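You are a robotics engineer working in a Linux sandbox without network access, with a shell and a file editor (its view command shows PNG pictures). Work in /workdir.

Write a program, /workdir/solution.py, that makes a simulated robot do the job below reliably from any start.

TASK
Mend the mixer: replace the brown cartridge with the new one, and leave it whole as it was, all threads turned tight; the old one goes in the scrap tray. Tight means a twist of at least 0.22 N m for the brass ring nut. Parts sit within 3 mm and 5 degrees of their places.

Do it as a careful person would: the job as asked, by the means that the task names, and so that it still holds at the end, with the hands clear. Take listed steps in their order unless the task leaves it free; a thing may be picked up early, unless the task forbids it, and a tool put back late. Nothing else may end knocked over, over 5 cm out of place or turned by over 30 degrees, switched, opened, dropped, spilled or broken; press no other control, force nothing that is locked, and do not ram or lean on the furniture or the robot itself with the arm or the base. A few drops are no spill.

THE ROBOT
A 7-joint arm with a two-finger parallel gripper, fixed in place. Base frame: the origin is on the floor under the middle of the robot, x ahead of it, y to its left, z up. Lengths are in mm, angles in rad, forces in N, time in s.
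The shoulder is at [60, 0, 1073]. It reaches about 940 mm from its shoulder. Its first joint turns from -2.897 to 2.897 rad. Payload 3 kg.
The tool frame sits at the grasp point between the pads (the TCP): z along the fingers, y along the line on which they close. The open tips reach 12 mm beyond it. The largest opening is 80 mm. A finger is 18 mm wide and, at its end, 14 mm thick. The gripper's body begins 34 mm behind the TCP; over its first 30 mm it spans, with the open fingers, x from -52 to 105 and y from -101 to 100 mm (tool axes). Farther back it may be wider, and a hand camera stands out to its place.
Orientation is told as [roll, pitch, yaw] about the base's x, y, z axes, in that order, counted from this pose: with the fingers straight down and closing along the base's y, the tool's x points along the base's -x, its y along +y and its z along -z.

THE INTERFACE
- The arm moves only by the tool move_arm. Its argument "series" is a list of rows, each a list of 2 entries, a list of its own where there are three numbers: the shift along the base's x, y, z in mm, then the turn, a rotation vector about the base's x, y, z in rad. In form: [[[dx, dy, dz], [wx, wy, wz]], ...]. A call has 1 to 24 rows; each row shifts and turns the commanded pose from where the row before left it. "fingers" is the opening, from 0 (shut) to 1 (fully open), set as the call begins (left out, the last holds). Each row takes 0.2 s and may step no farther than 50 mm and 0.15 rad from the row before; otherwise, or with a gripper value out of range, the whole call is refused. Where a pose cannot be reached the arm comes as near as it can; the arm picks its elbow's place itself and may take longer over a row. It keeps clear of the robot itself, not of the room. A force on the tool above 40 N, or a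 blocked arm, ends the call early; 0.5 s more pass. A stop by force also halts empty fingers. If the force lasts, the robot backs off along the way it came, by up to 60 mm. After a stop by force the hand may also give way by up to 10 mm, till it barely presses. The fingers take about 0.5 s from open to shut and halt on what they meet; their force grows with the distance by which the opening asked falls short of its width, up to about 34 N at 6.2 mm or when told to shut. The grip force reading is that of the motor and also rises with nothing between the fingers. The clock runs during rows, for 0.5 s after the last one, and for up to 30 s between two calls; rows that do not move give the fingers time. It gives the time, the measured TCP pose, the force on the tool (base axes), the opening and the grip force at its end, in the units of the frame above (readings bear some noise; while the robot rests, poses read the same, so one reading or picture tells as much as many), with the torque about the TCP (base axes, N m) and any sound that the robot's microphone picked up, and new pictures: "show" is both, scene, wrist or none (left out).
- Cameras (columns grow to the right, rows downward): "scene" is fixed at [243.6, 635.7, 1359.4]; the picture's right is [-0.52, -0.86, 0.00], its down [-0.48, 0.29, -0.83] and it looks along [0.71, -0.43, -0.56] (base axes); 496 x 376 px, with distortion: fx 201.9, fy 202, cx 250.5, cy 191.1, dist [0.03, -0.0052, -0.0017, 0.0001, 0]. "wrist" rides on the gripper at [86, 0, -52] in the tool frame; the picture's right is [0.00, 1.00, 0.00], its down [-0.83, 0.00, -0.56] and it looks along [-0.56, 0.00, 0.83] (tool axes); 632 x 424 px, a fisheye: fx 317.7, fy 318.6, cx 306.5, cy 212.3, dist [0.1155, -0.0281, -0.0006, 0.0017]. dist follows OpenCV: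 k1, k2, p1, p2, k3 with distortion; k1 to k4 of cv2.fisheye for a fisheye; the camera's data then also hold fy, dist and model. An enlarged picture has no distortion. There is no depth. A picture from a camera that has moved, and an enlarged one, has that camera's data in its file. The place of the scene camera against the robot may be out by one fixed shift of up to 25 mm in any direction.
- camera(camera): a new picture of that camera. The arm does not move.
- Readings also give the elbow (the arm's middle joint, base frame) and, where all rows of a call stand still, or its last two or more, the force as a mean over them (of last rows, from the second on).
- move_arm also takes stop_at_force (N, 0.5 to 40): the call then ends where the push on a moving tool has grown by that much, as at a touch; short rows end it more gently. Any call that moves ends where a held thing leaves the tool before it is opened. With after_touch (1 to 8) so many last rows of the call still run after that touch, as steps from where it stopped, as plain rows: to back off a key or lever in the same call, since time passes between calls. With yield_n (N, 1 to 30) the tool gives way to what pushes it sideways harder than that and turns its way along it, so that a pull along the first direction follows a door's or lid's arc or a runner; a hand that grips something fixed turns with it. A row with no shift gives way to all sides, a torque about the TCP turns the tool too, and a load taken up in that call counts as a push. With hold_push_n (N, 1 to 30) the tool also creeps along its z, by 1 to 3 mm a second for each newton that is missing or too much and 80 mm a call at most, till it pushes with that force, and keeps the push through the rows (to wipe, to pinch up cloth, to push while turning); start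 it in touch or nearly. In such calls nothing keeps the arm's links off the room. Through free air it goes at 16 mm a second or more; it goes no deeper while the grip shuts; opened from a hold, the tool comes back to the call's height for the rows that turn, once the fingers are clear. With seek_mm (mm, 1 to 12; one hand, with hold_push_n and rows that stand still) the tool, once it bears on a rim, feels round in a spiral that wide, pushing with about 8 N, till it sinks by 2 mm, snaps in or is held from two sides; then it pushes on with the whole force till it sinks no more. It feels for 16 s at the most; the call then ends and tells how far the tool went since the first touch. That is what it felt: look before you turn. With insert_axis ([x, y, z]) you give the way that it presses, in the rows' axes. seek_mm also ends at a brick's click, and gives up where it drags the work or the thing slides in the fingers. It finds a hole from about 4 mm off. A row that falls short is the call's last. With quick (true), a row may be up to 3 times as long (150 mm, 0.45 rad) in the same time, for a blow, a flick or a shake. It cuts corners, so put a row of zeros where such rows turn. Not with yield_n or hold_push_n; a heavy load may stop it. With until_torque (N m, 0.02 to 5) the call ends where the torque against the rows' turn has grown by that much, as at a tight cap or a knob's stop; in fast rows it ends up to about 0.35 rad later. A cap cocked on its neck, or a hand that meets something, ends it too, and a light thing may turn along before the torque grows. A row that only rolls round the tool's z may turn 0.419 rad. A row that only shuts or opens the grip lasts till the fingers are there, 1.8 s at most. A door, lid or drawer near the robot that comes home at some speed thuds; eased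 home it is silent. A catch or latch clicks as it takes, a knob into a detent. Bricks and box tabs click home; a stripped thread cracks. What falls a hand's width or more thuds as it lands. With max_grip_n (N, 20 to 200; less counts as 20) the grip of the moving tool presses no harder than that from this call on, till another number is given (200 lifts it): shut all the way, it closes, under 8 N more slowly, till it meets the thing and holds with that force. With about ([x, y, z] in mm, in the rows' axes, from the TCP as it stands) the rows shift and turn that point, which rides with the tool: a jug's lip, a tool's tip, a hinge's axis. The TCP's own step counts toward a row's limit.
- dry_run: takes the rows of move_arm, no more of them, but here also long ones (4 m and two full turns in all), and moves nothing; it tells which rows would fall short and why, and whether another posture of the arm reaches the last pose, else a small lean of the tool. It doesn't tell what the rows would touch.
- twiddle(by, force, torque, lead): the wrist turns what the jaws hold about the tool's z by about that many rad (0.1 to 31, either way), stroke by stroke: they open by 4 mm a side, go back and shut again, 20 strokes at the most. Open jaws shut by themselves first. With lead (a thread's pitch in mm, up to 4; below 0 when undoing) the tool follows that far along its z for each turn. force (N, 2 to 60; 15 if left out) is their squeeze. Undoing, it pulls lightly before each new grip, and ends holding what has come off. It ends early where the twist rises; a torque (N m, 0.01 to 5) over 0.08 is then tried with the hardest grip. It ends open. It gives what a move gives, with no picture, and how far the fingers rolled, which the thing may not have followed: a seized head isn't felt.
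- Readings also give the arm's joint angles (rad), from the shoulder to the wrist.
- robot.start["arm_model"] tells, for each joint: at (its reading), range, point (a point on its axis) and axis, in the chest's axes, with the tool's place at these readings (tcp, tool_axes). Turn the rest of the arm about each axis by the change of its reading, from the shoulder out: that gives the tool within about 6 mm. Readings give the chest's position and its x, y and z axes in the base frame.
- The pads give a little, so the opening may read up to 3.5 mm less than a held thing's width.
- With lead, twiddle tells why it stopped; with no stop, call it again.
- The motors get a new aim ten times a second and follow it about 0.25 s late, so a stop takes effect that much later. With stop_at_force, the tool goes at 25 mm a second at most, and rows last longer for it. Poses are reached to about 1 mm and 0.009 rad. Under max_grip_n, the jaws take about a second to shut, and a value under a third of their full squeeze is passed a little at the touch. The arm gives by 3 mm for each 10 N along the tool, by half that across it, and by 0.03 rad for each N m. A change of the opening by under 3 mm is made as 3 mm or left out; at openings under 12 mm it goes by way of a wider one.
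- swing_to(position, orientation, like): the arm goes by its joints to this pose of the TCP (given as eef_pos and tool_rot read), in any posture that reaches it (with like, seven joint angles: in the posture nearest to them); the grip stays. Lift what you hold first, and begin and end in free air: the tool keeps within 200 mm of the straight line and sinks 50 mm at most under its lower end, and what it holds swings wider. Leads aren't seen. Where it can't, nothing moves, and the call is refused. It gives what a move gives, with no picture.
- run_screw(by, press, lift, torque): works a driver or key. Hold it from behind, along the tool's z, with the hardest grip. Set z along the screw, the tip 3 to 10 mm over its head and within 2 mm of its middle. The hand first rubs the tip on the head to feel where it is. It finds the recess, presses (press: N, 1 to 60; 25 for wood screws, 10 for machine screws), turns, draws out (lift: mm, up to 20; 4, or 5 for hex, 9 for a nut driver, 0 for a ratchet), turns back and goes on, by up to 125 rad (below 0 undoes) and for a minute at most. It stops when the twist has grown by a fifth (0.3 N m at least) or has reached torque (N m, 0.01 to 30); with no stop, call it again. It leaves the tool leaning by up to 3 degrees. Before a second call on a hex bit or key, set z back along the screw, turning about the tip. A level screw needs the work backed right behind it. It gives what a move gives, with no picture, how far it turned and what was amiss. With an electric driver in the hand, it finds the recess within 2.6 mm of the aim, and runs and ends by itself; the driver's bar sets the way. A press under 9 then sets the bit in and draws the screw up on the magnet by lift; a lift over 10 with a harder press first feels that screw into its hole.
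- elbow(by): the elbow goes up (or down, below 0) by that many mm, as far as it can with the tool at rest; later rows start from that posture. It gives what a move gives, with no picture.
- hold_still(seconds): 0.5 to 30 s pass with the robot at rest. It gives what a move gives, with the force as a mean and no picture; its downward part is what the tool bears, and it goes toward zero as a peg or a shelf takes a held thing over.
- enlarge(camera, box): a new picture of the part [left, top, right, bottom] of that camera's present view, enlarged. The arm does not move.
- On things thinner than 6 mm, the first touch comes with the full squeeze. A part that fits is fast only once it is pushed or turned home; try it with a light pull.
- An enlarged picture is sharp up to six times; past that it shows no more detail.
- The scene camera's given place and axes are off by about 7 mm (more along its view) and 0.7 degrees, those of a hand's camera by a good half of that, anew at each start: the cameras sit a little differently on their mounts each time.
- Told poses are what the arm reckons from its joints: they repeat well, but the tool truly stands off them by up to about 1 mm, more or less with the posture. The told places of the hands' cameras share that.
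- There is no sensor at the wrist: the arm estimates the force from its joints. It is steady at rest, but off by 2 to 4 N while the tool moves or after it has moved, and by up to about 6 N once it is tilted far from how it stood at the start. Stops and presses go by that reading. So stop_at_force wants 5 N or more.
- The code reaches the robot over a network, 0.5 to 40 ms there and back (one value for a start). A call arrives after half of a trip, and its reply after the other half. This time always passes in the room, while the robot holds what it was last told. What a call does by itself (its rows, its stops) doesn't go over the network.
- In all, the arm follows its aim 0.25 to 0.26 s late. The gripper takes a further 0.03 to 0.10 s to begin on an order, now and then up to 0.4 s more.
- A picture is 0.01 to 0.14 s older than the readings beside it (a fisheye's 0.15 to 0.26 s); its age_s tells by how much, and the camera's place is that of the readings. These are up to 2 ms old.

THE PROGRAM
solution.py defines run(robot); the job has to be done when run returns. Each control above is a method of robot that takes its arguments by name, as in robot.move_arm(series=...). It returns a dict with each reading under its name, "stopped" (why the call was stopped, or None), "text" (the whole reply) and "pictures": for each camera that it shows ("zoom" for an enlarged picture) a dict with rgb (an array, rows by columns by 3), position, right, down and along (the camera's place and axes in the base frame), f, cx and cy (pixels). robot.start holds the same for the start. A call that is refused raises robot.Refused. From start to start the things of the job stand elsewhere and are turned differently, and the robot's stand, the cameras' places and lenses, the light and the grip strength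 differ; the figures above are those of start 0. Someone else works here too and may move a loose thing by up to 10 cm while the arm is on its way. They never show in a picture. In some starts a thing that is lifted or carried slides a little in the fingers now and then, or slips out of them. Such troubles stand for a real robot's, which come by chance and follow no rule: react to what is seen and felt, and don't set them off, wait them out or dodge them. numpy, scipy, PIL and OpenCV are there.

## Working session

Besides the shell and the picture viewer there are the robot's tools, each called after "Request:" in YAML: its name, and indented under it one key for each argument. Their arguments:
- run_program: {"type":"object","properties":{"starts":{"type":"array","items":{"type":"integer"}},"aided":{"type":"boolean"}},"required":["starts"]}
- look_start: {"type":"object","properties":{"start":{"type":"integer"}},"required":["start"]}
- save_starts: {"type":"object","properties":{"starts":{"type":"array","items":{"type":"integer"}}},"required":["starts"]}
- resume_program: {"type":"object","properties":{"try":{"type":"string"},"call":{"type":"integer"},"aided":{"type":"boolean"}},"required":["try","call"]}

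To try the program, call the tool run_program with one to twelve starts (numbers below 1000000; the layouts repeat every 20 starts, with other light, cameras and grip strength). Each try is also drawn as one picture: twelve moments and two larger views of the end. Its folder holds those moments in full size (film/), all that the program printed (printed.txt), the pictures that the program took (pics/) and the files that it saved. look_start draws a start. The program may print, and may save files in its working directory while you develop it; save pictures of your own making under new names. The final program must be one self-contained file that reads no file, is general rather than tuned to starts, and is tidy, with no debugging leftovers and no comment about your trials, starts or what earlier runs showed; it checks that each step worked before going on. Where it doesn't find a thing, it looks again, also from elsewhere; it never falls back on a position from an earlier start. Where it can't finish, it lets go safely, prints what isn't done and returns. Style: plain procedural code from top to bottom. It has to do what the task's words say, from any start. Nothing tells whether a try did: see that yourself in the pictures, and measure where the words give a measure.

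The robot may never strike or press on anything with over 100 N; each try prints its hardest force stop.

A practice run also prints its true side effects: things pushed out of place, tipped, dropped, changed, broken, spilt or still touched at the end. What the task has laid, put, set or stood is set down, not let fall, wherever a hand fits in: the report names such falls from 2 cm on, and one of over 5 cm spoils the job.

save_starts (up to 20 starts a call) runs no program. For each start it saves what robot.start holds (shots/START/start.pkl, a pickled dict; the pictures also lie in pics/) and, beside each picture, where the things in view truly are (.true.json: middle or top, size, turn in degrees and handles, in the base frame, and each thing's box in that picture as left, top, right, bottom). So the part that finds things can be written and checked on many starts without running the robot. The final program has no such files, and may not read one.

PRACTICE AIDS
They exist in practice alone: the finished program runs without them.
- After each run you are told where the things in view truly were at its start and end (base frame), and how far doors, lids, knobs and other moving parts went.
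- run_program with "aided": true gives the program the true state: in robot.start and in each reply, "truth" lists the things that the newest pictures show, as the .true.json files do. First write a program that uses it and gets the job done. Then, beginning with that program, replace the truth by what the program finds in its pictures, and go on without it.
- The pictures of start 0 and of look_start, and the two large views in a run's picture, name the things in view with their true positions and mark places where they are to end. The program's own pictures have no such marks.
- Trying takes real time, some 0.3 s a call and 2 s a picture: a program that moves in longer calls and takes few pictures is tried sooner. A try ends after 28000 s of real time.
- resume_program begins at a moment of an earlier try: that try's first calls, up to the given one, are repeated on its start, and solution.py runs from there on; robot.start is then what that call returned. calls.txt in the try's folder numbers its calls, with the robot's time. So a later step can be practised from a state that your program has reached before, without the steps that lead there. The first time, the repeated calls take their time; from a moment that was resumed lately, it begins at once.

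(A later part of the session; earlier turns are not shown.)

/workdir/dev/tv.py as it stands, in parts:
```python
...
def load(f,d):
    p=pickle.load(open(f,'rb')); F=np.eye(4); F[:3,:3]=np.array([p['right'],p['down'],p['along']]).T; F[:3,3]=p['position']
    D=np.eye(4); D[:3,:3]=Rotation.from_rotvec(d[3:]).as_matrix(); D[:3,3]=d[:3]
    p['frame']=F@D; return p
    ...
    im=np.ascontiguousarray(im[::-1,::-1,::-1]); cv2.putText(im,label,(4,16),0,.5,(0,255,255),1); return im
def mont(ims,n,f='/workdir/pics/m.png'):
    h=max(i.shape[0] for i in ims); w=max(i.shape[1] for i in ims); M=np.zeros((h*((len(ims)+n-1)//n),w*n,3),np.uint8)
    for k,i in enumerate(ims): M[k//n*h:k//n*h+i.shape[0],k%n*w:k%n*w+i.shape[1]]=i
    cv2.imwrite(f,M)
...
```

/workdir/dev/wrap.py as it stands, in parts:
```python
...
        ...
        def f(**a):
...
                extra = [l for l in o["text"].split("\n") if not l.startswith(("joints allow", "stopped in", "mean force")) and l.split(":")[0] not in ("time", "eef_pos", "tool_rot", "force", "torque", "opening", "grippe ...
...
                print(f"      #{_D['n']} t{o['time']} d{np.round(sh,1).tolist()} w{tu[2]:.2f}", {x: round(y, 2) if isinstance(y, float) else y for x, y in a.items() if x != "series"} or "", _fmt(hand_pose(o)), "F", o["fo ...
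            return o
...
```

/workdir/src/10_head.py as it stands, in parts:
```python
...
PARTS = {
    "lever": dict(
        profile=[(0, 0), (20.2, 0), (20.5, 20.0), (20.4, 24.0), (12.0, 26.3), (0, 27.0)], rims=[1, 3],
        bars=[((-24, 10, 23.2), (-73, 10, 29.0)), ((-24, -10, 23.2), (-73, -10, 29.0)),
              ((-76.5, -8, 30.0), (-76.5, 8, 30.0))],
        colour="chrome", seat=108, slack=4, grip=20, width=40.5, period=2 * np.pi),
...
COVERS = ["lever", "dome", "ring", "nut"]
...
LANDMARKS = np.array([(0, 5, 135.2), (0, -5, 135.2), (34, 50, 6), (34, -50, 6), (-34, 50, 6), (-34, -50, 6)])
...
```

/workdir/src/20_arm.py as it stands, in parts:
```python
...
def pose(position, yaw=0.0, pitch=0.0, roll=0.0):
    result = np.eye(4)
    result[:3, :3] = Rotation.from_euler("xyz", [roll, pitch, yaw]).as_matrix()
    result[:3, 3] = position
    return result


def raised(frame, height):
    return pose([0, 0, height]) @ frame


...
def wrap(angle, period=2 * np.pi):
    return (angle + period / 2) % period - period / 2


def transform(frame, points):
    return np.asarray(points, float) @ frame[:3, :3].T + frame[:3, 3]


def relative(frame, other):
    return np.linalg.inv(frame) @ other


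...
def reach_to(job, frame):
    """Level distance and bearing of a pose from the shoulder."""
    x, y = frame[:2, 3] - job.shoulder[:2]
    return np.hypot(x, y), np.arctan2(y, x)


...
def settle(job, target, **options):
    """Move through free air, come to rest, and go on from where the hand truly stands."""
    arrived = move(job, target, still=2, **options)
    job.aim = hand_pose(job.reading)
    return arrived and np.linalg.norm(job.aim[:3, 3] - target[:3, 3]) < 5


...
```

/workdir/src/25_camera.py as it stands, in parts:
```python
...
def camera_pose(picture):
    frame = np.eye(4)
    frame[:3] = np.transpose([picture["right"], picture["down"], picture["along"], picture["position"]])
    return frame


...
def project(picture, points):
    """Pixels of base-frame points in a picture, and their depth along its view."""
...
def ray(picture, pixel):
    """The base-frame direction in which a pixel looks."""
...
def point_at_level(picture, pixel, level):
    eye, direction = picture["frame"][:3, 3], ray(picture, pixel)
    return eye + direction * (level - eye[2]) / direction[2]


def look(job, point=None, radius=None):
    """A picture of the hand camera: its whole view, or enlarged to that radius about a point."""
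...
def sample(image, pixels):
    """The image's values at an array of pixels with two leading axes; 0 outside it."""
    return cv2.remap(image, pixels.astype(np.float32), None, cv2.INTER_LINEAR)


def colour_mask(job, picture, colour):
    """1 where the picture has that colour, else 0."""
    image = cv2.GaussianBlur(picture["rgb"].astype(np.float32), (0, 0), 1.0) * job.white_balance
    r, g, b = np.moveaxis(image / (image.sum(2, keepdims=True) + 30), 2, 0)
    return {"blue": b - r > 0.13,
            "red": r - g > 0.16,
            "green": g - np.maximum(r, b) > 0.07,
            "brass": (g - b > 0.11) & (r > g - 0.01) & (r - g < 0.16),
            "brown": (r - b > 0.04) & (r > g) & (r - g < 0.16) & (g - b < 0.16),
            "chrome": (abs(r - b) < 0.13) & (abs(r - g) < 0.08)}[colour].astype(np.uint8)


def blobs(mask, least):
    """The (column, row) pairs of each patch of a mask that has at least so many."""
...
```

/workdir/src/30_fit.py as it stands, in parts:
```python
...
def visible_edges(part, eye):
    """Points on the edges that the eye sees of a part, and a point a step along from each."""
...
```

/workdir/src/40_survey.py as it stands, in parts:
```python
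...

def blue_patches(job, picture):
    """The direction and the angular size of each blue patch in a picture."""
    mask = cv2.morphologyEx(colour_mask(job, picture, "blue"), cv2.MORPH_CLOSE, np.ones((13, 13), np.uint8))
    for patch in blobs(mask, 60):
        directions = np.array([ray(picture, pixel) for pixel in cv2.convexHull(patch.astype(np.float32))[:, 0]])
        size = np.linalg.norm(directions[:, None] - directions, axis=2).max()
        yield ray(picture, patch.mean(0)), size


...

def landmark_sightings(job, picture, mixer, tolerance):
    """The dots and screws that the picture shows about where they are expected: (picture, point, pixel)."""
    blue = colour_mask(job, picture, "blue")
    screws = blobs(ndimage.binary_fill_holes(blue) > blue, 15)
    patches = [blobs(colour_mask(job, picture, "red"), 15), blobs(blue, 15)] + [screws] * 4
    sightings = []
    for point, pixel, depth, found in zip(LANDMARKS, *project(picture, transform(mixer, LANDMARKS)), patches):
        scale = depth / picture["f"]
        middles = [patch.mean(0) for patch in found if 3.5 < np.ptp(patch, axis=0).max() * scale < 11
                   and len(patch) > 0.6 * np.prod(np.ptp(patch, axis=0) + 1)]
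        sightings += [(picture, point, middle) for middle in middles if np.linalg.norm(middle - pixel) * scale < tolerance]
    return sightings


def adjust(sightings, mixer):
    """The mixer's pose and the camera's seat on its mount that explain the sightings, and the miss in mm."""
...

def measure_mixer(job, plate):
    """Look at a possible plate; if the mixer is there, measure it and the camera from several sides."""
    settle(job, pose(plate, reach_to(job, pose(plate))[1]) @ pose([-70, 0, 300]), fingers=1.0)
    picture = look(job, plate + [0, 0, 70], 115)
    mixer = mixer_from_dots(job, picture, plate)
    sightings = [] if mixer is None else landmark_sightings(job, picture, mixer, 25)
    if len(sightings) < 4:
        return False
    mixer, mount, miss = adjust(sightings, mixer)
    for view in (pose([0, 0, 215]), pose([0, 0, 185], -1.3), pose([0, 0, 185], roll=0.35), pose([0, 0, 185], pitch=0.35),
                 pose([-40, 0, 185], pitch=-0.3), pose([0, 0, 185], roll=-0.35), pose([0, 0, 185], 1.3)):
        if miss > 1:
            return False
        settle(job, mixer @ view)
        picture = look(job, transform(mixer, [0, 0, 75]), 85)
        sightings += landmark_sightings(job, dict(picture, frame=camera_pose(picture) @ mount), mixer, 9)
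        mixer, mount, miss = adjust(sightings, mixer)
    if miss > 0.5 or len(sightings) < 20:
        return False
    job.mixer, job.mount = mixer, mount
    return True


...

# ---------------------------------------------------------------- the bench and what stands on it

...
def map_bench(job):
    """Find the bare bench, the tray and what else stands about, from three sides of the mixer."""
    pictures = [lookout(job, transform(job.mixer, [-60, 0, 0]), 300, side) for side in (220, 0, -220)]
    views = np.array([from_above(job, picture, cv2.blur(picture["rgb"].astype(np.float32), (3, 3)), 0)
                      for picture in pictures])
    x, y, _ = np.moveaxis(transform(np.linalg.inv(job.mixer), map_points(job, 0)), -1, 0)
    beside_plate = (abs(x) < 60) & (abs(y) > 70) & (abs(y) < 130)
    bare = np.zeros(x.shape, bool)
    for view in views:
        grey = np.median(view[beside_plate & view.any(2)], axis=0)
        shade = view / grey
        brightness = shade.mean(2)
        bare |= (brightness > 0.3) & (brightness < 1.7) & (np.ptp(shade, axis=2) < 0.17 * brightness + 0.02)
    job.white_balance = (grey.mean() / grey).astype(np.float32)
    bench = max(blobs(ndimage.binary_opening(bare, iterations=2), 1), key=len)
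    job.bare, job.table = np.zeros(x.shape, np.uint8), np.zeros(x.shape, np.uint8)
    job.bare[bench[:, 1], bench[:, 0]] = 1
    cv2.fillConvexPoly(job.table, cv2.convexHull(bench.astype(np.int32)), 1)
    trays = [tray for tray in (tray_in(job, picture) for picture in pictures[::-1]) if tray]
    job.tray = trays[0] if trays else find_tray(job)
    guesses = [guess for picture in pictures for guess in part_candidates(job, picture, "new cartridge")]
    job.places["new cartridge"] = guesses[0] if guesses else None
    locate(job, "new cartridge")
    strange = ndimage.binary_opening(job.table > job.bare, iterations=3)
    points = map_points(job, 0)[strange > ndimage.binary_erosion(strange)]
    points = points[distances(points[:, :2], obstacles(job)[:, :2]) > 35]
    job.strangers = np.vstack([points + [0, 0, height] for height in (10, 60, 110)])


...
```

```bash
    local = transform(np.linalg.inv(hand), points)
    gaps = np.array([np.maximum(low - local, local - high)
                     for low, high in (((-10, -side, -12), (10, side, 34)), ((-105, -101, 34), (52, 101, 300)))])
    return (np.linalg.norm(gaps.clip(0), axis=2) + gaps.max(axis=2).clip(None, 0)).min()


def within_reach(job, hand):
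    """The pose drawn back towards the robot where it lies too far out."""
    distance, bearing = reach_to(job, hand)
    return pose(-max(distance - 740, 0) * np.array([np.cos(bearing), np.sin(bearing), 0])) @ hand


def choose_grip(job, name, place):
    """The hand's pose for taking a part: clear of all else, within the wrist's range, and little turned."""
    if "cartridge" in name:
        turns = np.pi / 2 * np.array([0, -1, 1] if name == "new cartridge" else [0, -1, 1, 2])
    else:
        turns = span(0.7, 0.1) if name == "lever" else span(np.pi, np.pi / 16)
    others = obstacles(job, but=name)

    def merit(hand):
        turn = wrist_turn(job, hand)
        return (min(clearance(hand, name, others), 15) - 3 * abs(wrap(yaw_of(hand) - yaw_of(job.mixer)))
                - 1000 * (not -1.95 < turn < 3.5))

    return max((pose(place[:3, 3], yaw_of(place) + turn) @ pose([0, 0, PARTS[name]["grip"]]) for turn in turns), key=merit)


def choose_spot(job, name):
    """The nearest place on the bare bench with room for the part and for the hand."""
    part, others = PARTS[name], obstacles(job, but=name)
    room = ndimage.distance_transform_edt(np.pad(job.bare, 1))[1:-1, 1:-1] * CELL
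    cells, nearest_other = KDTree(map_points(job, 0)[..., :2].reshape(-1, 2)), KDTree(others[:, :2])
    offsets = sorted(((x, y, 0) for x in span(240, 20) for y in span(480, 20)), key=np.linalg.norm)
    for margin in (1.0, 0.6, 0.3):
        for offset in offsets:
            spot = job.mixer @ pose(offset)
            outline = transform(spot, surface_points(part))[::3, :2]
            if (330 < reach_to(job, spot)[0] < 700 + 80 * (1 - margin)
                    and room.flat[cells.query(outline)[1]].min() > 40 * margin
                    and nearest_other.query(outline)[0].min() > 50 * margin
                    and clearance(raised(spot, part["grip"]), name, others) > 18 * margin):
                return spot
    raise RuntimeError(f"there is no room on the bench for the {name}")


def choose_tray_spot(job, held):
    """The pose in the tray for the held cartridge: in its middle, or nearer and leaning if that is out of reach."""
    tray, half = job.tray
    others = obstacles(job, but="old cartridge")
    bearing = reach_to(job, tray)[1]
    towards = -np.array([np.cos(bearing), np.sin(bearing), 0])
    farthest = np.min((half - 30) / (abs(towards @ tray[:3, :2]) + 1e-6))
    for inwards, lean in ((0, 0), (1, 0), (1, 0.1), (1, 0.2), (1, 0.3), (1, 0.45)):
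        point = tray[:3, 3] + towards * farthest * inwards + [0, 0, TRAY_FLOOR + 17 * lean]
        hands = [pose(point, bearing, -lean) @ pose([0, 0, 0], turn) @ pose(-held[:3, 3]) for turn in (0, 0.5, -0.5, 1, -1)]
        hand = max(hands, key=lambda hand: min(clearance(hand, "old cartridge", others), 12))
        if reach_to(job, hand @ pose([0, 0, 210]))[0] < 775:
            break
    return hand @ held


E
cat > src/60_work.py <<'E'
# ---------------------------------------------------------------- handling the parts

def grip(job, name, hand):
    """Bring the open fingers down round a part and shut them; tell whether they hold it."""
    travel(job, hand, fingers=opening_for(name) / 80)
    settle(job, raised(hand, 36), step=25)
    if not move(job, hand, step=5, still=1, stop_at_force=12):
        return False
    move(job, job.aim, still=3, fingers=0.0)
    return holds(job, name)


def let_go(job, name):
    """Take the push off, open the fingers and rise."""
    if job.reading["force"][2] > 6:
        move(job, raised(job.aim, job.reading["force"][2] / 2.5), step=5)
    open_to(job, opening_for(name))
    rise(job)


def pick_up(job, name):
    """Take the part from where it is and lift it; return its yaw against the hand, or None if that failed."""
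    place = job.places[name]
    on_mixer = is_on_mixer(job, place)
    if name == "nut" and on_mixer:
        hand, taken = job.aim, unscrew_nut(job)
    else:
        if "cartridge" in name and not on_mixer:
            place = find_key(job, place)
        hand = choose_grip(job, name, place)
        taken = grip(job, name, hand)
    if taken and move(job, raised(job.aim, 28 if on_mixer else 12), step=3) and rise(job) and holds(job, name):
        return wrap(yaw_of(place) - yaw_of(hand))
    let_go(job, name)
    return None


def set_down(job, name, spot, held):
    """Lower the held part on to a spot until it touches, and let go; tell whether it did."""
    hand = spot @ np.linalg.inv(held)
    if holds(job, name) and settle(job, raised(hand, 16), step=25) and holds(job, name):
        job.places[name] = spot
        touched = not move(job, raised(hand, -12), step=2.5, stop_at_force=7)
        if not touched and holds(job, name):
            raise RuntimeError(f"there is nothing to stand the {name} on")
        stands = holds(job, name) and abs(job.aim[2, 3] - hand[2, 3]) < 6
    else:
        stands = False
    let_go(job, name)
    return stands


def park(job, name, yaw):
    """Stand the held part on a free spot of the bench; tell whether that worked."""
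    spot = choose_spot(job, name)
    if name != "lever":
        spot = spot @ pose([0, 0, 0], yaw)
    travel(job, spot @ pose([0, 0, 0], -yaw))
    return holds(job, name) and set_down(job, name, spot, pose_in_hand(job, name, yaw))


def regrip_nut(job, turn, rise_of_nut):
    """Open, swing the hand to that turn against the mixer, and grip the nut again."""
    hand = job.homes["nut"] @ pose([0, 0, PARTS["nut"]["grip"] + rise_of_nut], turn)
    open_to(job, opening_for("nut"))
    settle(job, hand)
    move(job, hand, still=3, fingers=0.0)
    return holds(job, "nut")


def turn_nut(job, angle, speed, shift=0.0, **options):
    """Turn the held nut about the mixer's axis, following its thread and shifted along it."""
    screw = pose([0, 0, angle / (2 * np.pi) * THREAD_PITCH + shift], angle)
    return move(job, job.mixer @ screw @ relative(job.mixer, job.aim), turn=speed, **options)


def unscrew_nut(job):
    """Undo the nut stroke by stroke, under a light pull, until it comes away in the fingers."""
    height = max(job.places["nut"][2, 3] - job.homes["nut"][2, 3], 0)
    if not grip(job, "nut", job.homes["nut"] @ pose([0, 0, PARTS["nut"]["grip"] + height], -STROKE)):
        return False
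    for _ in range(16):
        move(job, raised(job.aim, 3.5), step=2)
        turn_nut(job, 2 * STROKE, 0.1)
        if not holds(job, "nut"):
            return False
        height = min(height + STROKE / np.pi * THREAD_PITCH, 4.5)
        if job.reading["force"][2] > -4 and move(job, raised(job.aim, 10), step=2, stop_at_force=10):
            return True
        if not regrip_nut(job, -STROKE, height):
            return False
    raise RuntimeError("the nut does not come off")


def tighten_nut(job):
    """Screw the nut that rests on the thread down until it is tight; tell whether it got so."""
    move(job, raised(job.aim, -2), step=2)
    turned = 0.0
    while turned < 12 * np.pi:
        before = wrap(yaw_of(job.aim) - yaw_of(job.mixer))
        if before < 0.3 - STROKE:
            if not regrip_nut(job, STROKE, max(3 - turned / (2 * np.pi) * THREAD_PITCH, 0)):
                return False
            move(job, raised(job.aim, -1.5), step=2)
            continue
        if not turn_nut(job, -STROKE - before, 0.1 if turned < 4 * np.pi else 0.05, until_torque=0.25):
            for _ in range(8):
                if job.reading["torque"][2] > TIGHT:
                    return holds(job, "nut")
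                turn_nut(job, -0.03, 0.03, still=1)
        turned += before - wrap(yaw_of(job.aim) - yaw_of(job.mixer))
    return False


def lower_into_place(job, name, hand):
    """Lower the held part towards the hand's pose for its seat; tell whether it got within its slack."""
    for x, y in ((0, 0), (1, 0), (-1, 0), (0, 1), (0, -1), (2, 0), (-2, 0)):
        aim = hand @ pose([x, y, 0])
        settle(job, raised(aim, 30), step=15)
        move(job, raised(aim, -5), step=2.5, stop_at_force=9)
        if not holds(job, name):
            return False
        if job.reading["eef_pos"][2] - hand[2, 3] < PARTS[name]["slack"]:
            return True
    return False


def press_home(job, name, hand):
    """Push the held part down until it bears firmly or snaps in; tell whether it reached its seat."""
    job.heard = ""
    for _ in range(20):
        if job.reading["force"][2] > 31 or "snap" in job.heard:
            break
        move(job, raised(job.aim, -2), step=1)
    return holds(job, name) and job.reading["eef_pos"][2] - hand[2, 3] < 2


def install(job, name, yaw):
    """Bring the held part to the mixer and make it fast there; tell whether it felt right."""
    home, period = job.homes[name], PARTS[name]["period"]
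    if abs(yaw) > 1.7:
        yaw = wrap(yaw, period)
    travel(job, home @ pose([0, 0, 0], 0 if period < 0.1 else -yaw))
    job.places[name] = home
    if not holds(job, name):
        return False
    hand = home @ np.linalg.inv(pose_in_hand(job, name, 0 if period < 0.1 else yaw))
    if not lower_into_place(job, name, hand):
        rise(job)
        if holds(job, name):
            park(job, name, yaw)
        return False
    seated = tighten_nut(job) if name == "nut" else name == "ring" or press_home(job, name, hand)
    let_go(job, name)
    return seated


# ---------------------------------------------------------------- the steps of the job

def survey(job, _):
    find_mixer(job)
    map_bench(job)


def take_off(job, name):
    if name == "ring":
        job.homes[name] = job.homes[name] @ pose([0, 0, 0], yaw_of(relative(job.mixer, locate(job, name))))
        job.places[name] = job.homes[name]
    for _ in range(TRIES):
        yaw = pick_up(job, name)
        if yaw is not None and park(job, name, yaw) or not is_on_mixer(job, locate(job, name)):
            return
    raise RuntimeError(f"the {name} does not come off")


def scrap(job, name):
    for _ in range(TRIES):
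        yaw = pick_up(job, name)
        if yaw is not None:
            job.bore_is_free = True
            job.tray = find_tray(job)
            if holds(job, name):
                held = pose_in_hand(job, name, yaw)
                spot = choose_tray_spot(job, held)
                travel(job, spot @ np.linalg.inv(held))
                set_down(job, name, spot, held)
        if is_in_tray(job, locate(job, name)):
            return
    raise RuntimeError(f"the {name} is not in the tray")


def put_on(job, name):
    locate(job, name)
    for _ in range(TRIES):
        yaw = pick_up(job, name)
        felt_right = yaw is not None and install(job, name, yaw)
        offset = relative(job.homes[name], locate(job, name))[:3, 3]
        if felt_right and np.linalg.norm(offset) < 2:
            return
    raise RuntimeError(f"the {name} does not go home")


def give_up(job):
    """Stand what is held on the bench if that can be done, and leave the hand open and clear."""
    held = [name for name in job.places if holds(job, name)]
    try:
        if held and rise(job, stop_at_force=15):
            park(job, held[0], 0.0)
    except (RuntimeError, job.robot.Refused):
        move(job, raised(job.aim, job.mixer[2, 3] + 14 - job.aim[2, 3]), step=5, stop_at_force=7)
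    open_to(job, 80)
    if job.mixer is not None:
        rise(job)


def run(robot):
    start = robot.start
    lens = dict(start["pictures"]["wrist"], frame=camera_pose(start["pictures"]["wrist"]))
    job = SimpleNamespace(
        robot=robot, reading=start, aim=hand_pose(start), heard="", lens=lens, mount=np.eye(4),
        camera_in_hand=relative(hand_pose(start), lens["frame"]), white_balance=np.ones(3, np.float32),
        shoulder=np.add(start["chest position"], start["arm_model"]["point"][0]),
        mixer=None, tray=None, places={}, strangers=np.empty((0, 3)), bore_is_free=False)
    steps = ([(survey, "bench")] + [(take_off, name) for name in COVERS] + [(scrap, "old cartridge")]
             + [(put_on, name) for name in ["new cartridge"] + COVERS[::-1]])
    for index, (step, name) in enumerate(steps):
        try:
            step(job, name)
        except (RuntimeError, robot.Refused) as trouble:
            give_up(job)
            left = ", ".join(f"{step.__name__.replace('_', ' ')} the {name}" for step, name in steps[index:])
            print(f"Stopped because {trouble}. Not done: {left}.")
            return
    settle(job, raised(job.aim, 60))
    print("The mixer is mended and the old cartridge is in the scrap tray.")
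E
sed -i 's/^from scipy.spatial.transform import Rotation/from scipy.spatial import KDTree\nfrom scipy.spatial.transform import Rotation/' src/10_head.py
cat > dev/wrap.py <<'E'


# ================================================================ development logging
import pickle as _pk, time as _tm, traceback as _tb
_D = dict(n=0, truth={}, job=None, fits=[], pics=0)
_NAMES = {"lever": "chrome lever", "dome": "chrome dome", "ring": "red limit ring", "nut": "brass ring nut",
          "old cartridge": "brown cartridge", "new cartridge": "cartridge"}
def _fmt(v):
    if isinstance(v, np.ndarray) and v.shape == (4, 4):
        job = _D["job"]
        T = v if job is None or job.mixer is None or np.linalg.norm(v[:3, 3]) < 200 else relative(job.mixer, v)
        return f"<{np.round(T[:3,3],1).tolist()} {np.round(np.degrees(Rotation.from_matrix(T[:3,:3]).as_euler('xyz')),1).tolist()}>"
    if isinstance(v, (tuple, list)): return "(" + ", ".join(_fmt(a) for a in v[:6]) + ")"
    if isinstance(v, np.ndarray): return str(np.round(v, 2).tolist()) if v.size < 8 else f"array{v.shape}"
    if isinstance(v, float): return f"{v:.2f}"
    if isinstance(v, (dict, SimpleNamespace)): return "."
    return str(v)
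def _true(name):
    t = _D["truth"].get(_NAMES.get(name, name)); job = _D["job"]
    if not t or job.mixer is None: return ""
    p = transform(np.linalg.inv(job.mixer), [*t["centre"][:2], t["foot_top_z"][0]])
    yaw = (t["yaw"] + 90 - np.degrees(yaw_of(job.mixer)) + 180) % 360 - 180
    back = {"lever": 28.3, "old cartridge": -1.5, "new cartridge": -1.5}.get(name, 0)
    p[:2] += back * np.array([np.cos(np.radians(yaw)), np.sin(np.radians(yaw))])
    return f" TRUE {np.round(p,1).tolist()} yaw {yaw:.0f} tilt {t['tilt']}"
class _Robot:
    def __init__(s, r): s.r = r; s.start = r.start; s.Refused = r.Refused
    def __getattr__(s, k):
        def f(**a):
            o = getattr(s.r, k)(**a); _D["n"] += 1
            if o.get("truth"): _D["truth"] = {t["name"]: t for t in o["truth"] if "centre" in t}
            if k == "move_arm":
                extra = [l for l in o["text"].split("\n") if not l.startswith(("joints allow", "stopped in", "mean force")) and l.split(":")[0] not in ("time", "eef_pos", "tool_rot", "force", "torque", "opening", "gripper_force", "joint angles", "elbow", "chest position", "chest axes")]
                sh = np.sum([r[0] for r in a["series"]], 0); tu = np.sum([r[1] for r in a["series"]], 0)
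                print(f"      #{_D['n']} t{o['time']} d{np.round(sh,1).tolist()} w{tu[2]:.2f}", {x: round(y, 2) if isinstance(y, float) else y for x, y in a.items() if x != "series"} or "", _fmt(hand_pose(o)), "F", o["force"], "Tz", o["torque"][2], "o", o["opening"], o["gripper_force"], ("STOP " + o["stopped"][:90]) if o["stopped"] else "", extra or "")
            return o
        return f
def _trace(fn):
    f = globals()[fn]
    def g(*a, **k):
        if a and isinstance(a[0], SimpleNamespace): _D["job"] = a[0]
        names = [x for x in a if isinstance(x, str)]
        if fn in ("take_off", "put_on", "scrap", "survey"): print("=====", fn, *names)
        t = _tm.process_time(); r = f(*a, **k)
        print(f"  {fn}({', '.join(_fmt(x) for x in a[1:])}) -> {_fmt(r)}" + (_true(names[0]) if names and fn in ("inspect", "locate", "pose_in_hand") else _true("new cartridge") if fn == "find_key" else ""), f"[#{_D['n']} cpu {_tm.process_time()-t:.1f}]")
        if fn == "pose_in_hand": print("      world", _fmt(hand_pose(a[0].reading) @ r))
        if fn == "find_mixer":
            print("   mixer", np.round(a[0].mixer[:3, 3], 2), np.degrees(yaw_of(a[0].mixer)).round(2), "mount", _fmt(a[0].mount), _true("dome"))
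        if fn in ("survey", "take_off", "put_on", "scrap"):
            _pk.dump({k: v for k, v in vars(a[0]).items() if k != "robot"}, open(f"job_{_D['n']}.pkl", "wb"))
        return r
    g.__name__ = fn; globals()[fn] = g
for _fn in "find_mixer measure_mixer map_bench tray_in find_tray part_candidates inspect search_for locate find_key pose_in_hand choose_grip choose_spot choose_tray_spot grip pick_up set_down park unscrew_nut tighten_nut lower_into_place press_home install survey take_off scrap put_on give_up".split():
    if _fn in globals(): _trace(_fn)
_look, _fit, _share, _adjust, _run = look, fit_part, colour_share, adjust, run
def look(job, *a):
    p = _look(job, *a); p["id"] = _D["n"]
    cv2.imwrite(f"p{_D['n']:03d}.png", p["rgb"][::-1, ::-1, ::-1])
    _pk.dump(dict({k: v for k, v in p.items() if k != "rgb"}, truth=_D["truth"], mixer=job.mixer, wb=job.white_balance, opening=job.reading["opening"]), open(f"p{_D['n']:03d}.pkl", "wb"))
    return p
def fit_part(picture, part, guess, search, spread):
    r = _fit(picture, part, guess, search, spread)
    name = [n for n, p in PARTS.items() if p["profile"] == part["profile"] and p["colour"] == part.get("colour", p["colour"])][-1]
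    print(f"    fit p{picture['id']:03d} {name} {_fmt(r[0])} match {r[1]:.2f}")
    _D["fits"].append(dict(id=picture["id"], name=name, guess=guess, search=search.astype(np.float32) if len(search) < 20000 else None, spread=spread, place=r[0], match=r[1]))
    _pk.dump(_D["fits"], open("fits.pkl", "wb"))
    return r
def colour_share(*a):
    r = _share(*a); print(f"    share {r:.2f}"); return r
def adjust(s, m):
    r = _adjust(s, m); print("    adjust", len(s), np.round(r[0][:3, 3], 2), np.degrees(yaw_of(r[0])).round(2), _fmt(r[1]), round(r[2], 3)); return r
def run(robot):
    try: _run(_Robot(robot))
    except Exception: print(_tb.format_exc())
    try:
        o = robot.camera(camera="scene")
        for t in o.get("truth") or []: print("END", t)
    except Exception: pass
E
cat > dev/build.sh <<'E'
#!/bin/bash
cd /workdir; cat src/*.py > solution.py
[ "$1" = final ] || cat dev/wrap.py >> solution.py
[ -n "$2" ] && cat $2 >> solution.py
python -c "import solution" && wc -l solution.py; rm -rf __pycache__
E
chmod +x dev/build.sh; dev/build.sh
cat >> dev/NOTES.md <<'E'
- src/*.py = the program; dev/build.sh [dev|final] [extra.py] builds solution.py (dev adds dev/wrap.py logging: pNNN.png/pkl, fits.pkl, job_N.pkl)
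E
```

```text
1087 solution.py
```

Request:
run_program:
  starts: [3]
  aided: true

```text
start 3: the program ran to its end; ended at 34 s after 22 calls; force stops 0; side effects: none; picture: runs/019_start3/film.png
truly, at the start (base frame, mm): cartridge middle [379.0, 354.0, 774.0], turned 153.0 degrees; chrome dome middle [549.0, 338.0, 830.0], turned -45.0 degrees; chrome lever middle [530.0, 318.0, 864.0], turned -45.0 degrees; scrap tray top [701.0, 146.0, 744.0], turned -63.0 degrees
truly, at the end (base frame, mm): cartridge middle [379.0, 354.0, 774.0], turned 153.0 degrees; chrome dome middle [549.0, 338.0, 830.0], turned -45.0 degrees; chrome lever middle [530.0, 318.0, 864.0], turned -45.0 degrees; brown cartridge middle [550.0, 338.0, 832.0], turned -45.0 degrees; scrap tray top [701.0, 146.0, 744.0], turned -63.0 degrees
-0.1] Tz -0.02 o 79.9 0.1  
      #5 t6.4 d[-54.6, -193.6, 0.4] w-0.55 {'fingers': 1.0} <[375.5, -193.4, 1073.0] [0.2, -0.0, -31.7]> F [1.2, 0.7, 0.8] Tz -0.09 o 79.9 0.0  
      #7 t10.1 d[-147.6, 523.0, 0.0] w1.65 {'fingers': 1.0} <[227.6, 329.4, 1072.9] [-0.5, 0.1, 63.0]> F [0.0, -0.4, -0.6] Tz -0.04 o 79.9 0.1  
      #9 t14.7 d[0.3, -659.2, 0.1] w-2.20 {'fingers': 1.0} <[228.1, -330.1, 1073.2] [0.1, 0.0, -62.9]> F [1.0, 2.7, 0.2] Tz -0.04 o 79.9 0.1  
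      #11 t18.5 d[-197.3, 698.8, -0.2] w2.75 {'fingers': 1.0} <[160.7, -93.1, 1073.2] [0.1, -0.2, -9.2]> F [1.9, 2.1, -1.2] Tz -0.1 o 79.9 0.1  ["out of reach, approached as far as the arm can: row 8 (row 8: the arm would meet the robot's body; short by 18.0 mm and 0.07 rad)"]
      #13 t22.1 d[-129.9, -275.8, -0.2] w-1.49 {'fingers': 1.0} <[30.9, -369.4, 1073.5] [0.3, 0.1, -94.8]> F [-0.3, 1.8, -0.5] Tz 0.06 o 79.9 0.1  
      #15 t26.7 d[382.7, 478.6, -0.5] w1.96 {'fingers': 1.0} <[413.6, 109.3, 1072.9] [-0.2, 0.1, 17.1]> F [0.7, 1.5, -0.2] Tz -0.14 o 79.9 0.2  
      #17 t29.6 d[194.6, 236.5, -165.2] w0.26 {'fingers': 1.0} <[607.8, 346.0, 907.6] [0.1, -0.1, 32.5]> F [-0.9, -0.2, -1.3] Tz 0.0 o 79.9 0.2  
  measure_mixer([667.36, 383.21, 607.66]) -> False [#18 cpu 0.1]
      #19 t33.1 d[-194.2, -455.4, 165.4] w-0.87 {'fingers': 1.0} <[412.9, -109.9, 1073.2] [0.0, 0.2, -17.5]> F [-0.2, 0.9, 0.1] Tz -0.09 o 79.9 0.1  
      #21 t34.4 d[0, 0, 0] w0.00 {'fingers': 1.0} <[413.0, -109.9, 1073.3] [0.0, 0.1, -17.5]> F [-0.2, 0.8, 0.1] Tz -0.09 o 79.9 0.1  
  give_up() -> None [#21 cpu 0.0]
Stopped because the mixer was not found. Not done: survey the bench, take off the lever, take off the dome, take off the ring, take off the nut, scrap the old cartridge, put on the new cartridge, put on the nut, put on the ring, put on the dome, put on the lever.
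END {'name': 'cartridge', 'centre': [379.0, 354.0, 774.0], 'size': [35.0, 38.0, 68.0], 'yaw': 153.0, 'tilt': 0, 'foot_top_z': [740.0, 808.0]}
END {'name': 'chrome dome', 'centre': [549.0, 338.0, 830.0], 'size': [52.0, 52.0, 31.0], 'yaw': -45.0, 'tilt': 0, 'foot_top_z': [814.0, 845.0]}
END {'name': 'chrome lever', 'centre': [530.0, 318.0, 864.0], 'size': [42.0, 98.0, 31.0], 'yaw': -45.0, 'tilt': 0, 'foot_top_z': [848.0, 879.0]}
END {'name': 'brown cartridge', 'centre': [550.0, 338.0, 832.0], 'size': [35.0, 38.0, 68.0], 'yaw': -45.0, 'tilt': 0, 'foot_top_z': [798.0, 866.0]}
END {'name': 'scrap tray', 'top': [701.0, 146.0, 744.0], 'size': [124.0, 104.0], 'yaw': -63.0}
```

```bash
cd /workdir && cat > dev/lib.py <<'E'
import pickle,glob,time,sys,os
src=''.join(open(f).read() for f in sorted(glob.glob('/workdir/src/*.py'))); exec(src)
def loadp(run,i):
    p=pickle.load(open(f'{run}/p{i:03d}.pkl','rb')); p['rgb']=np.ascontiguousarray(cv2.imread(f'{run}/p{i:03d}.png')[::-1,::-1,::-1]); return p
def ids(run): return sorted(int(os.path.basename(f)[1:-4]) for f in glob.glob(f'{run}/p[0-9]*.pkl'))
def loadjob(run,k=-1):
    fs=sorted(glob.glob(f'{run}/job_*.pkl'),key=lambda f:int(f.split('_')[-1][:-4])); return SimpleNamespace(**pickle.load(open(fs[k],'rb')))
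def draw(p,part,T,scale=1.0,label='',col=(0,255,0)):
    im=cv2.resize(p['rgb'],None,fx=scale,fy=scale,interpolation=cv2.INTER_CUBIC if scale>=1 else cv2.INTER_AREA).copy()
    if part is not None:
        e=visible_edges(part,relative(T,p['frame'])[:3,3])[0][::2]
        for q in project(p,transform(T,e))[0]: cv2.circle(im,tuple(np.round(((q+.5)*scale-.5)*8).astype(int)),5,col,-1,cv2.LINE_AA,3)
    im=np.ascontiguousarray(im[::-1,::-1,::-1]); cv2.putText(im,label,(4,16),0,.5,(0,255,255),1); return im
def mont(ims,n,f='/workdir/pics/m.png'):
    h=max(i.shape[0] for i in ims); w=max(i.shape[1] for i in ims); M=np.zeros((h*((len(ims)+n-1)//n),w*n,3),np.uint8)
    for k,i in enumerate(ims): M[k//n*h:k//n*h+i.shape[0],k%n*w:k%n*w+i.shape[1]]=i
    cv2.imwrite(f,M)
def desc(T): return np.round(T[:3,3],2).tolist(),np.round(np.degrees(Rotation.from_matrix(T[:3,:3]).as_euler('xyz')),1).tolist()
E
cat > dev/t2.py <<'E'
exec(open('dev/lib.py').read())
run='runs/019_start3'; job=SimpleNamespace(white_balance=np.ones(3,np.float32),shoulder=np.array([60,0,1073.]))
ims=[]
for i in ids(run)[:6]:
    p=loadp(run,i); m=cv2.morphologyEx(colour_mask(job,p,'blue'),cv2.MORPH_CLOSE,np.ones((13,13),np.uint8))
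    d=np.linalg.norm(p['frame'][:3,3]-[549,338,745]); print(i,[(np.round(a,2).tolist(),round(s*d)) for a,s in blue_patches(job,p)])
    p['rgb'][m>0]=(255,0,255); ims.append(draw(p,None,None,1,str(i)))
mont(ims,3)
E
python dev/t2.py
```

```text
2 [([0.19, 0.49, -0.85], 50), ([0.45, 0.43, -0.78], 71), ([0.57, 0.31, -0.76], 71), ([0.63, 0.69, -0.35], 19)]
4 [([0.07, 0.71, -0.7], 49), ([0.41, 0.61, -0.68], 29), ([0.9, 0.23, -0.38], 29)]
6 [([0.86, 0.36, -0.35], 34)]
8 [([0.47, 0.23, -0.85], 52), ([0.73, 0.07, -0.68], 59), ([0.66, 0.18, -0.73], 91)]
10 [([0.95, -0.27, -0.14], 50)]
12 [([0.62, 0.59, -0.51], 40), ([0.69, 0.52, -0.51], 43), ([0.92, 0.24, -0.29], 31)]
```

View /workdir/pics/m.png

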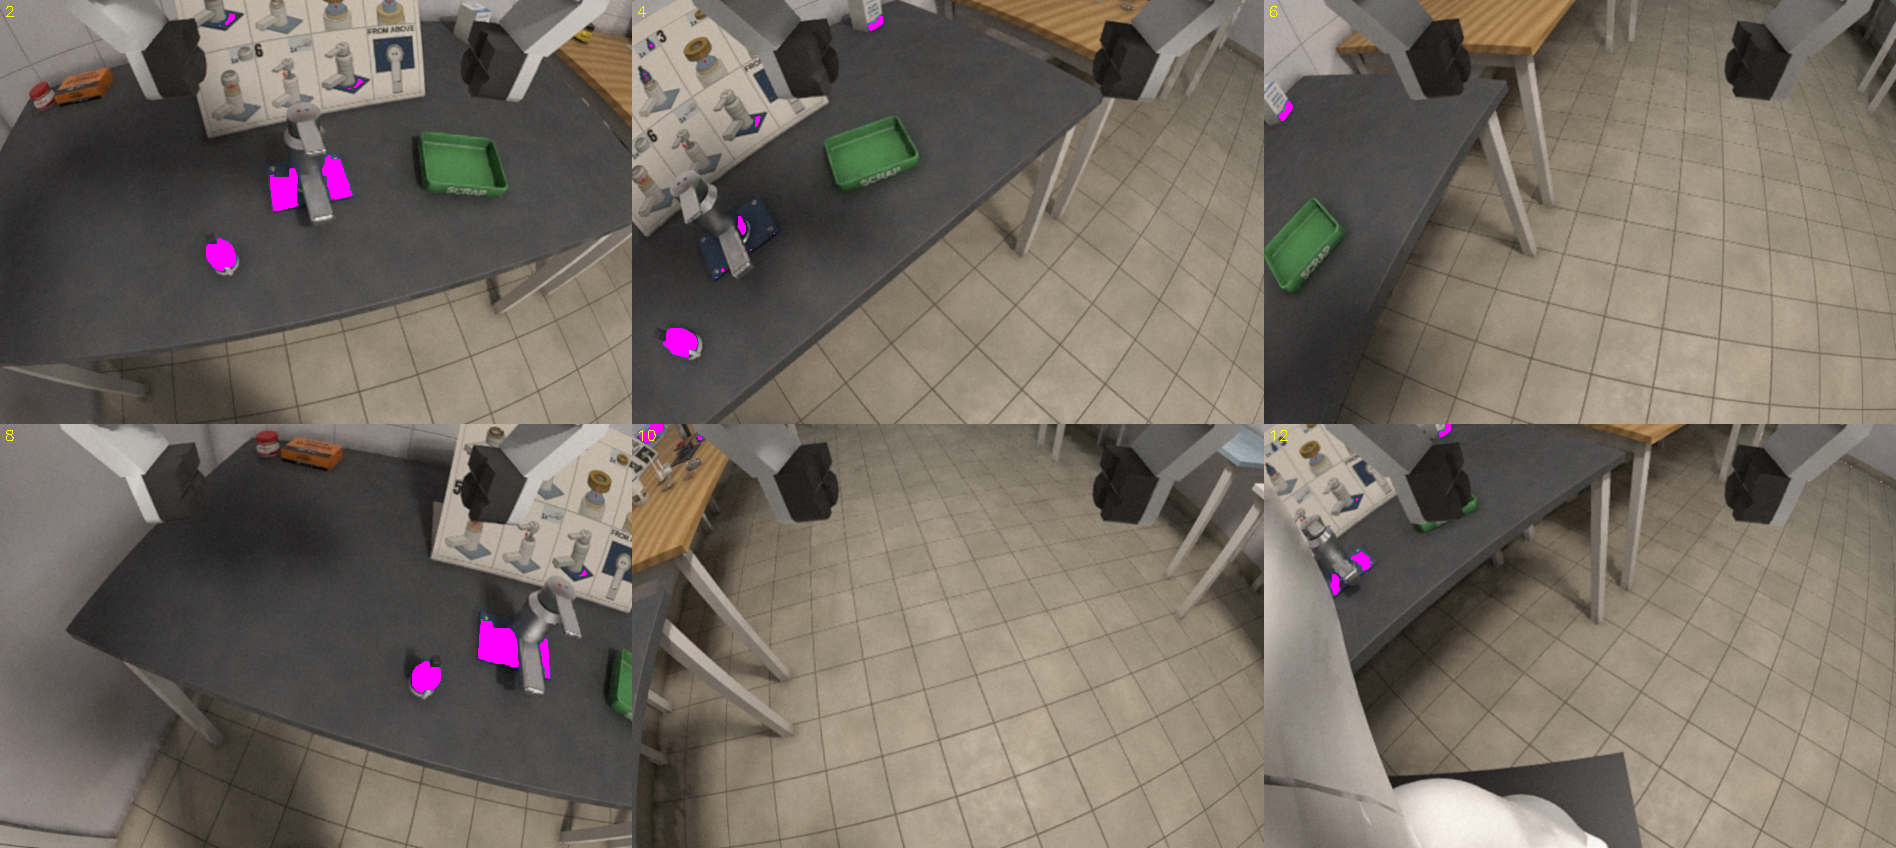

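```bash
cd /workdir && cat > dev/t2.py <<'E'
exec(open('dev/lib.py').read())
import json
def ch(c): c=np.array(c,float); return np.round(c).tolist(), round((c[2]-c[0])/(c.sum()+30),3)
def plate(p,M):
    pts=transform(M,[(x,y,5) for x in(-20,0,20) for y in(-45,45)]); b=transform(M,[(x,y,0) for x in(-50,0,40) for y in(-85,85)])
    im=cv2.GaussianBlur(p['rgb'].astype(np.float32),(0,0),1)
    dark=im.reshape(-1,3); s=dark.sum(1); dk=np.median(dark[(s<np.percentile(s,20))],0)
    return ch(np.median(sample(im,project(p,pts)[0][None])[0],0)), ch(np.median(sample(im,project(p,b)[0][None])[0],0)), ch(dk)
for i in (2,4,8,12): print(i,*plate(loadp('runs/019_start3',i),pose([549,338,740],.785)))
for s in range(20):
    r=pickle.load(open(f'shots/{s}/start.pkl','rb')); p=r['pictures']['wrist']; p['frame']=camera_pose(p)
    T={}
    for f in glob.glob(f'shots/{s}/pics/*.true.json'):
        t=json.load(open(f)); t=t.get('things',t) if isinstance(t,dict) else t
        for x in t: T[x['name']]=x
    d=T['chrome dome']; print(s,*plate(p,pose([*d['centre'][:2],740],np.radians(d['yaw']+90))))
E
python dev/t2.py
```

```text
2 ([54.0, 70.0, 93.0], np.float64(0.158)) ([71.0, 70.0, 69.0], np.float64(-0.009)) ([50.0, 49.0, 48.0], np.float64(-0.014))
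4 ([39.0, 46.0, 57.0], np.float64(0.105)) ([48.0, 47.0, 46.0], np.float64(-0.016)) ([57.0, 57.0, 55.0], np.float64(-0.011))
8 ([86.0, 92.0, 102.0], np.float64(0.052)) ([70.0, 69.0, 69.0], np.float64(-0.005)) ([50.0, 48.0, 47.0], np.float64(-0.017))
12 ([88.0, 95.0, 108.0], np.float64(0.062)) ([113.0, 109.0, 105.0], np.float64(-0.023)) ([66.0, 63.0, 58.0], np.float64(-0.036))
0 ([53.0, 64.0, 81.0], np.float64(0.12)) ([63.0, 61.0, 62.0], np.float64(-0.006)) ([66.0, 66.0, 63.0], np.float64(-0.011))
1 ([50.0, 64.0, 89.0], np.float64(0.167)) ([59.0, 65.0, 67.0], np.float64(0.037)) ([66.0, 72.0, 77.0], np.float64(0.047))
2 ([48.0, 69.0, 96.0], np.float64(0.196)) ([64.0, 67.0, 68.0], np.float64(0.016)) ([62.0, 65.0, 66.0], np.float64(0.017))
3 ([43.0, 52.0, 67.0], np.float64(0.13)) ([53.0, 53.0, 51.0], np.float64(-0.012)) ([60.0, 59.0, 57.0], np.float64(-0.012))
4 ([132.0, 147.0, 168.0], np.float64(0.074)) ([89.0, 93.0, 96.0], np.float64(0.023)) ([62.0, 65.0, 69.0], np.float64(0.028))
5 ([62.0, 83.0, 108.0], np.float64(0.16)) ([80.0, 79.0, 79.0], np.float64(-0.003)) ([54.0, 54.0, 54.0], np.float64(0.003))
6 ([116.0, 124.0, 136.0], np.float64(0.05)) ([76.0, 77.0, 75.0], np.float64(-0.004)) ([53.0, 53.0, 52.0], np.float64(-0.002))
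7 ([100.0, 112.0, 132.0], np.float64(0.085)) ([85.0, 86.0, 89.0], np.float64(0.015)) ([64.0, 64.0, 67.0], np.float64(0.013))
8 ([67.0, 84.0, 113.0], np.float64(0.156)) ([74.0, 72.0, 76.0], np.float64(0.01)) ([67.0, 65.0, 65.0], np.float64(-0.01))
9 ([74.0, 97.0, 128.0], np.float64(0.165)) ([88.0, 89.0, 88.0], np.float64(0.001)) ([73.0, 74.0, 73.0], np.float64(0.001))
10 ([53.0, 71.0, 97.0], np.float64(0.174)) ([69.0, 69.0, 70.0], np.float64(0.004)) ([51.0, 50.0, 50.0], np.float64(-0.004))
11 ([58.0, 74.0, 100.0], np.float64(0.159)) ([72.0, 69.0, 69.0], np.float64(-0.013)) ([66.0, 64.0, 64.0], np.float64(-0.011))
12 ([50.0, 57.0, 69.0], np.float64(0.092)) ([57.0, 53.0, 51.0], np.float64(-0.03)) ([64.0, 60.0, 57.0], np.float64(-0.034))
13 ([61.0, 82.0, 118.0], np.float64(0.196)) ([76.0, 78.0, 82.0], np.float64(0.023)) ([70.0, 72.0, 76.0], np.float64(0.023))
14 ([53.0, 68.0, 89.0], np.float64(0.152)) ([69.0, 68.0, 67.0], np.float64(-0.006)) ([55.0, 55.0, 55.0], np.float64(-0.0))
15 ([60.0, 71.0, 88.0], np.float64(0.113)) ([32.0, 33.0, 34.0], np.float64(0.013)) ([77.0, 78.0, 78.0], np.float64(0.003))
16 ([51.0, 66.0, 90.0], np.float64(0.164)) ([62.0, 61.0, 62.0], np.float64(-0.002)) ([53.0, 52.0, 53.0], np.float64(-0.002))
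17 ([63.0, 84.0, 114.0], np.float64(0.176)) ([81.0, 81.0, 83.0], np.float64(0.007)) ([64.0, 65.0, 66.0], np.float64(0.007))
18 ([82.0, 92.0, 111.0], np.float64(0.092)) ([76.0, 75.0, 75.0], np.float64(-0.005)) ([51.0, 49.0, 50.0], np.float64(-0.008))
19 ([51.0, 67.0, 90.0], np.float64(0.162)) ([66.0, 64.0, 63.0], np.float64(-0.013)) ([68.0, 68.0, 66.0], np.float64(-0.011))
```

```bash
cd /workdir && python - <<'E'
import re
s=open('src/40_survey.py').read()
a=s.index('def blue_patches'); b=s.index('def landmark_sightings')
s=s[:a]+'''def white_balance(picture):
    """Gains that make the picture's darkest fifth, which is bench and finger pads, a plain grey."""
    pixels = cv2.blur(picture["rgb"].astype(np.float32), (3, 3)).reshape(-1, 3)
    grey = np.median(pixels[pixels.sum(1) <= np.percentile(pixels.sum(1), 20)], axis=0)
    return grey.mean() / grey


def blue_points(job, picture):
    """A point about an arm's length away in the direction of each blue patch, the largest patch first."""
    mask = cv2.morphologyEx(colour_mask(job, picture, "blue"), cv2.MORPH_CLOSE, np.ones((35, 35), np.uint8))
    patches = sorted(blobs(mask, 150), key=len, reverse=True)
    return [picture["frame"][:3, 3] + 480 * ray(picture, patch.mean(0)) for patch in patches]


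def mixers_from_dots(job, picture):
    """Rough poses of the mixer: one for each red dot with a blue one beside it, as far off as their spacing says."""
    eye = picture["frame"][:3, 3]
    reds, blues = ([patch for patch in blobs(colour_mask(job, picture, colour), 12) if len(patch) < 900]
                   for colour in ("red", "blue"))
    for red in reds:
        for blue in blues:
            left, right = (point_at_level(picture, patch.mean(0), eye[2] - 1) - eye for patch in (red, blue))
            drop = 2 * LANDMARKS[0, 1] / (np.linalg.norm(left - right) + 1e-9)
            if 100 < drop < 500 and 0.3 < len(red) / len(blue) < 3.3:
                yield pose(eye + drop * (left + right) / 2 - [0, 0, LANDMARKS[0, 2]],
                           np.arctan2(right[0] - left[0], left[1] - right[1]))


'''+s[b:]
a=s.index('def measure_mixer'); b=s.index('# ---------------------------------------------------------------- the bench')
s=s[:a]+'''def measure_mixer(job, mixer, sightings):
    """Follow up a first sighting from several sides; if it holds, note the mixer's pose and the camera's seat."""
    mixer, mount, miss = adjust(sightings, mixer)
    overhead = pose([-60, 0, min(job.aim[2, 3] - mixer[2, 3], 330)])
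    for view in (overhead, pose([0, 0, 185], -1.3), pose([0, 0, 185], roll=0.35), pose([0, 0, 185], pitch=0.35),
                 pose([-40, 0, 185], pitch=-0.3), pose([0, 0, 185], roll=-0.35), pose([0, 0, 185], 1.3)):
        if miss > 0.8 or not 300 < reach_to(job, mixer)[0] < 850:
            return False
        settle(job, mixer @ view)
        picture = look(job, transform(mixer, [0, 0, 75]), 90)
        seen = landmark_sightings(job, dict(picture, frame=camera_pose(picture) @ mount), mixer, 15)
        if view is overhead and len(seen) < 4:
            return False
        sightings += seen
        mixer, mount, miss = adjust(sightings, mixer)
    job.mixer, job.mount = mixer, mount
    return True


def find_mixer(job):
    """Look round from shoulder height until the mixer is found and measured."""
    job.white_balance = white_balance(job.lens)
    hints = [reach_to(job, pose(point))[1] for point in blue_points(job, job.lens)[:1]]
    for bearing in hints + [0.0, 0.5, 1.0, 1.5, 0.75, 0.25, -0.25, -0.75, -1.5, -1.0, -0.5]:
        station = pose(job.shoulder, bearing) @ pose([380, 0, -15])
        settle(job, station, fingers=1.0)
        for point in blue_points(job, look(job))[:3]:
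            settle(job, station)
            picture = look(job, point + [0, 0, 70], 150)
            for mixer in mixers_from_dots(job, picture):
                sightings = landmark_sightings(job, picture, mixer, 25)
                if len(sightings) >= 4 and measure_mixer(job, mixer, sightings):
                    return
    raise RuntimeError("the mixer was not found")


'''+s[b:]
s=s.replace('''    job.white_balance = (grey.mean() / grey).astype(np.float32)
''','')
open('src/40_survey.py','w').write(s)
s=open('src/25_camera.py').read(); s=s.replace('b - r > 0.13,','b - r > 0.075,'); open('src/25_camera.py','w').write(s)
s=open('src/60_work.py').read(); s=s.replace('''    find_mixer(job)
    map_bench(job)''','''    find_mixer(job)
    job.homes = {name: raised(job.mixer, part["seat"]) for name, part in PARTS.items()}
    job.places = {name: job.homes[name] for name in COVERS + ["old cartridge"]}
    map_bench(job)''').replace(' white_balance=np.ones(3, np.float32),',''); open('src/60_work.py','w').write(s)
s=open('dev/wrap.py').read()
s=s.replace('_D = dict(','import builtins as _bi\n_LOG = []\ndef print(*a):\n    with open("log.txt", "a") as f: _bi.print(*a, file=f)\n    if str(a[0]).startswith(("Stopped", "The mixer", "Traceback")): _bi.print(*a)\n_D = dict(')
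open('dev/wrap.py','w').write(s)
E
dev/build.sh
```

```text
1085 solution.py
```

Request:
run_program:
  starts: [3]
  aided: true

```text
start 3: the program ran to its end; ended at 461 s after 293 calls; force stops 0; side effects: none; picture: runs/020_start3/film.png
truly, at the start (base frame, mm): cartridge middle [379.0, 354.0, 774.0], turned 153.0 degrees; chrome dome middle [549.0, 338.0, 830.0], turned -45.0 degrees; chrome lever middle [530.0, 318.0, 864.0], turned -45.0 degrees; scrap tray top [701.0, 146.0, 744.0], turned -63.0 degrees
truly, at the end (base frame, mm): cartridge middle [551.0, 339.0, 832.0], turned -45.0 degrees; red limit ring middle [351.0, 535.0, 745.0], turned -44.0 degrees; brass ring nut middle [281.0, 465.0, 748.0], turned -92.0 degrees; chrome dome middle [451.0, 578.0, 756.0], turned -45.0 degrees; chrome lever middle [442.0, 461.0, 756.0], turned -49.0 degrees; brown cartridge middle [702.0, 146.0, 778.0], turned -77.0 degrees; scrap tray top [701.0, 146.0, 744.0], turned -63.0 degrees; tap leaflet middle [759.0, 475.0, 873.0], turned -41.0 degrees; scrap tray middle [701.0, 146.0, 753.0], turned -63.0 degrees
Stopped because the new cartridge does not go home. Not done: put on the new cartridge, put on the nut, put on the ring, put on the dome, put on the lever.
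```

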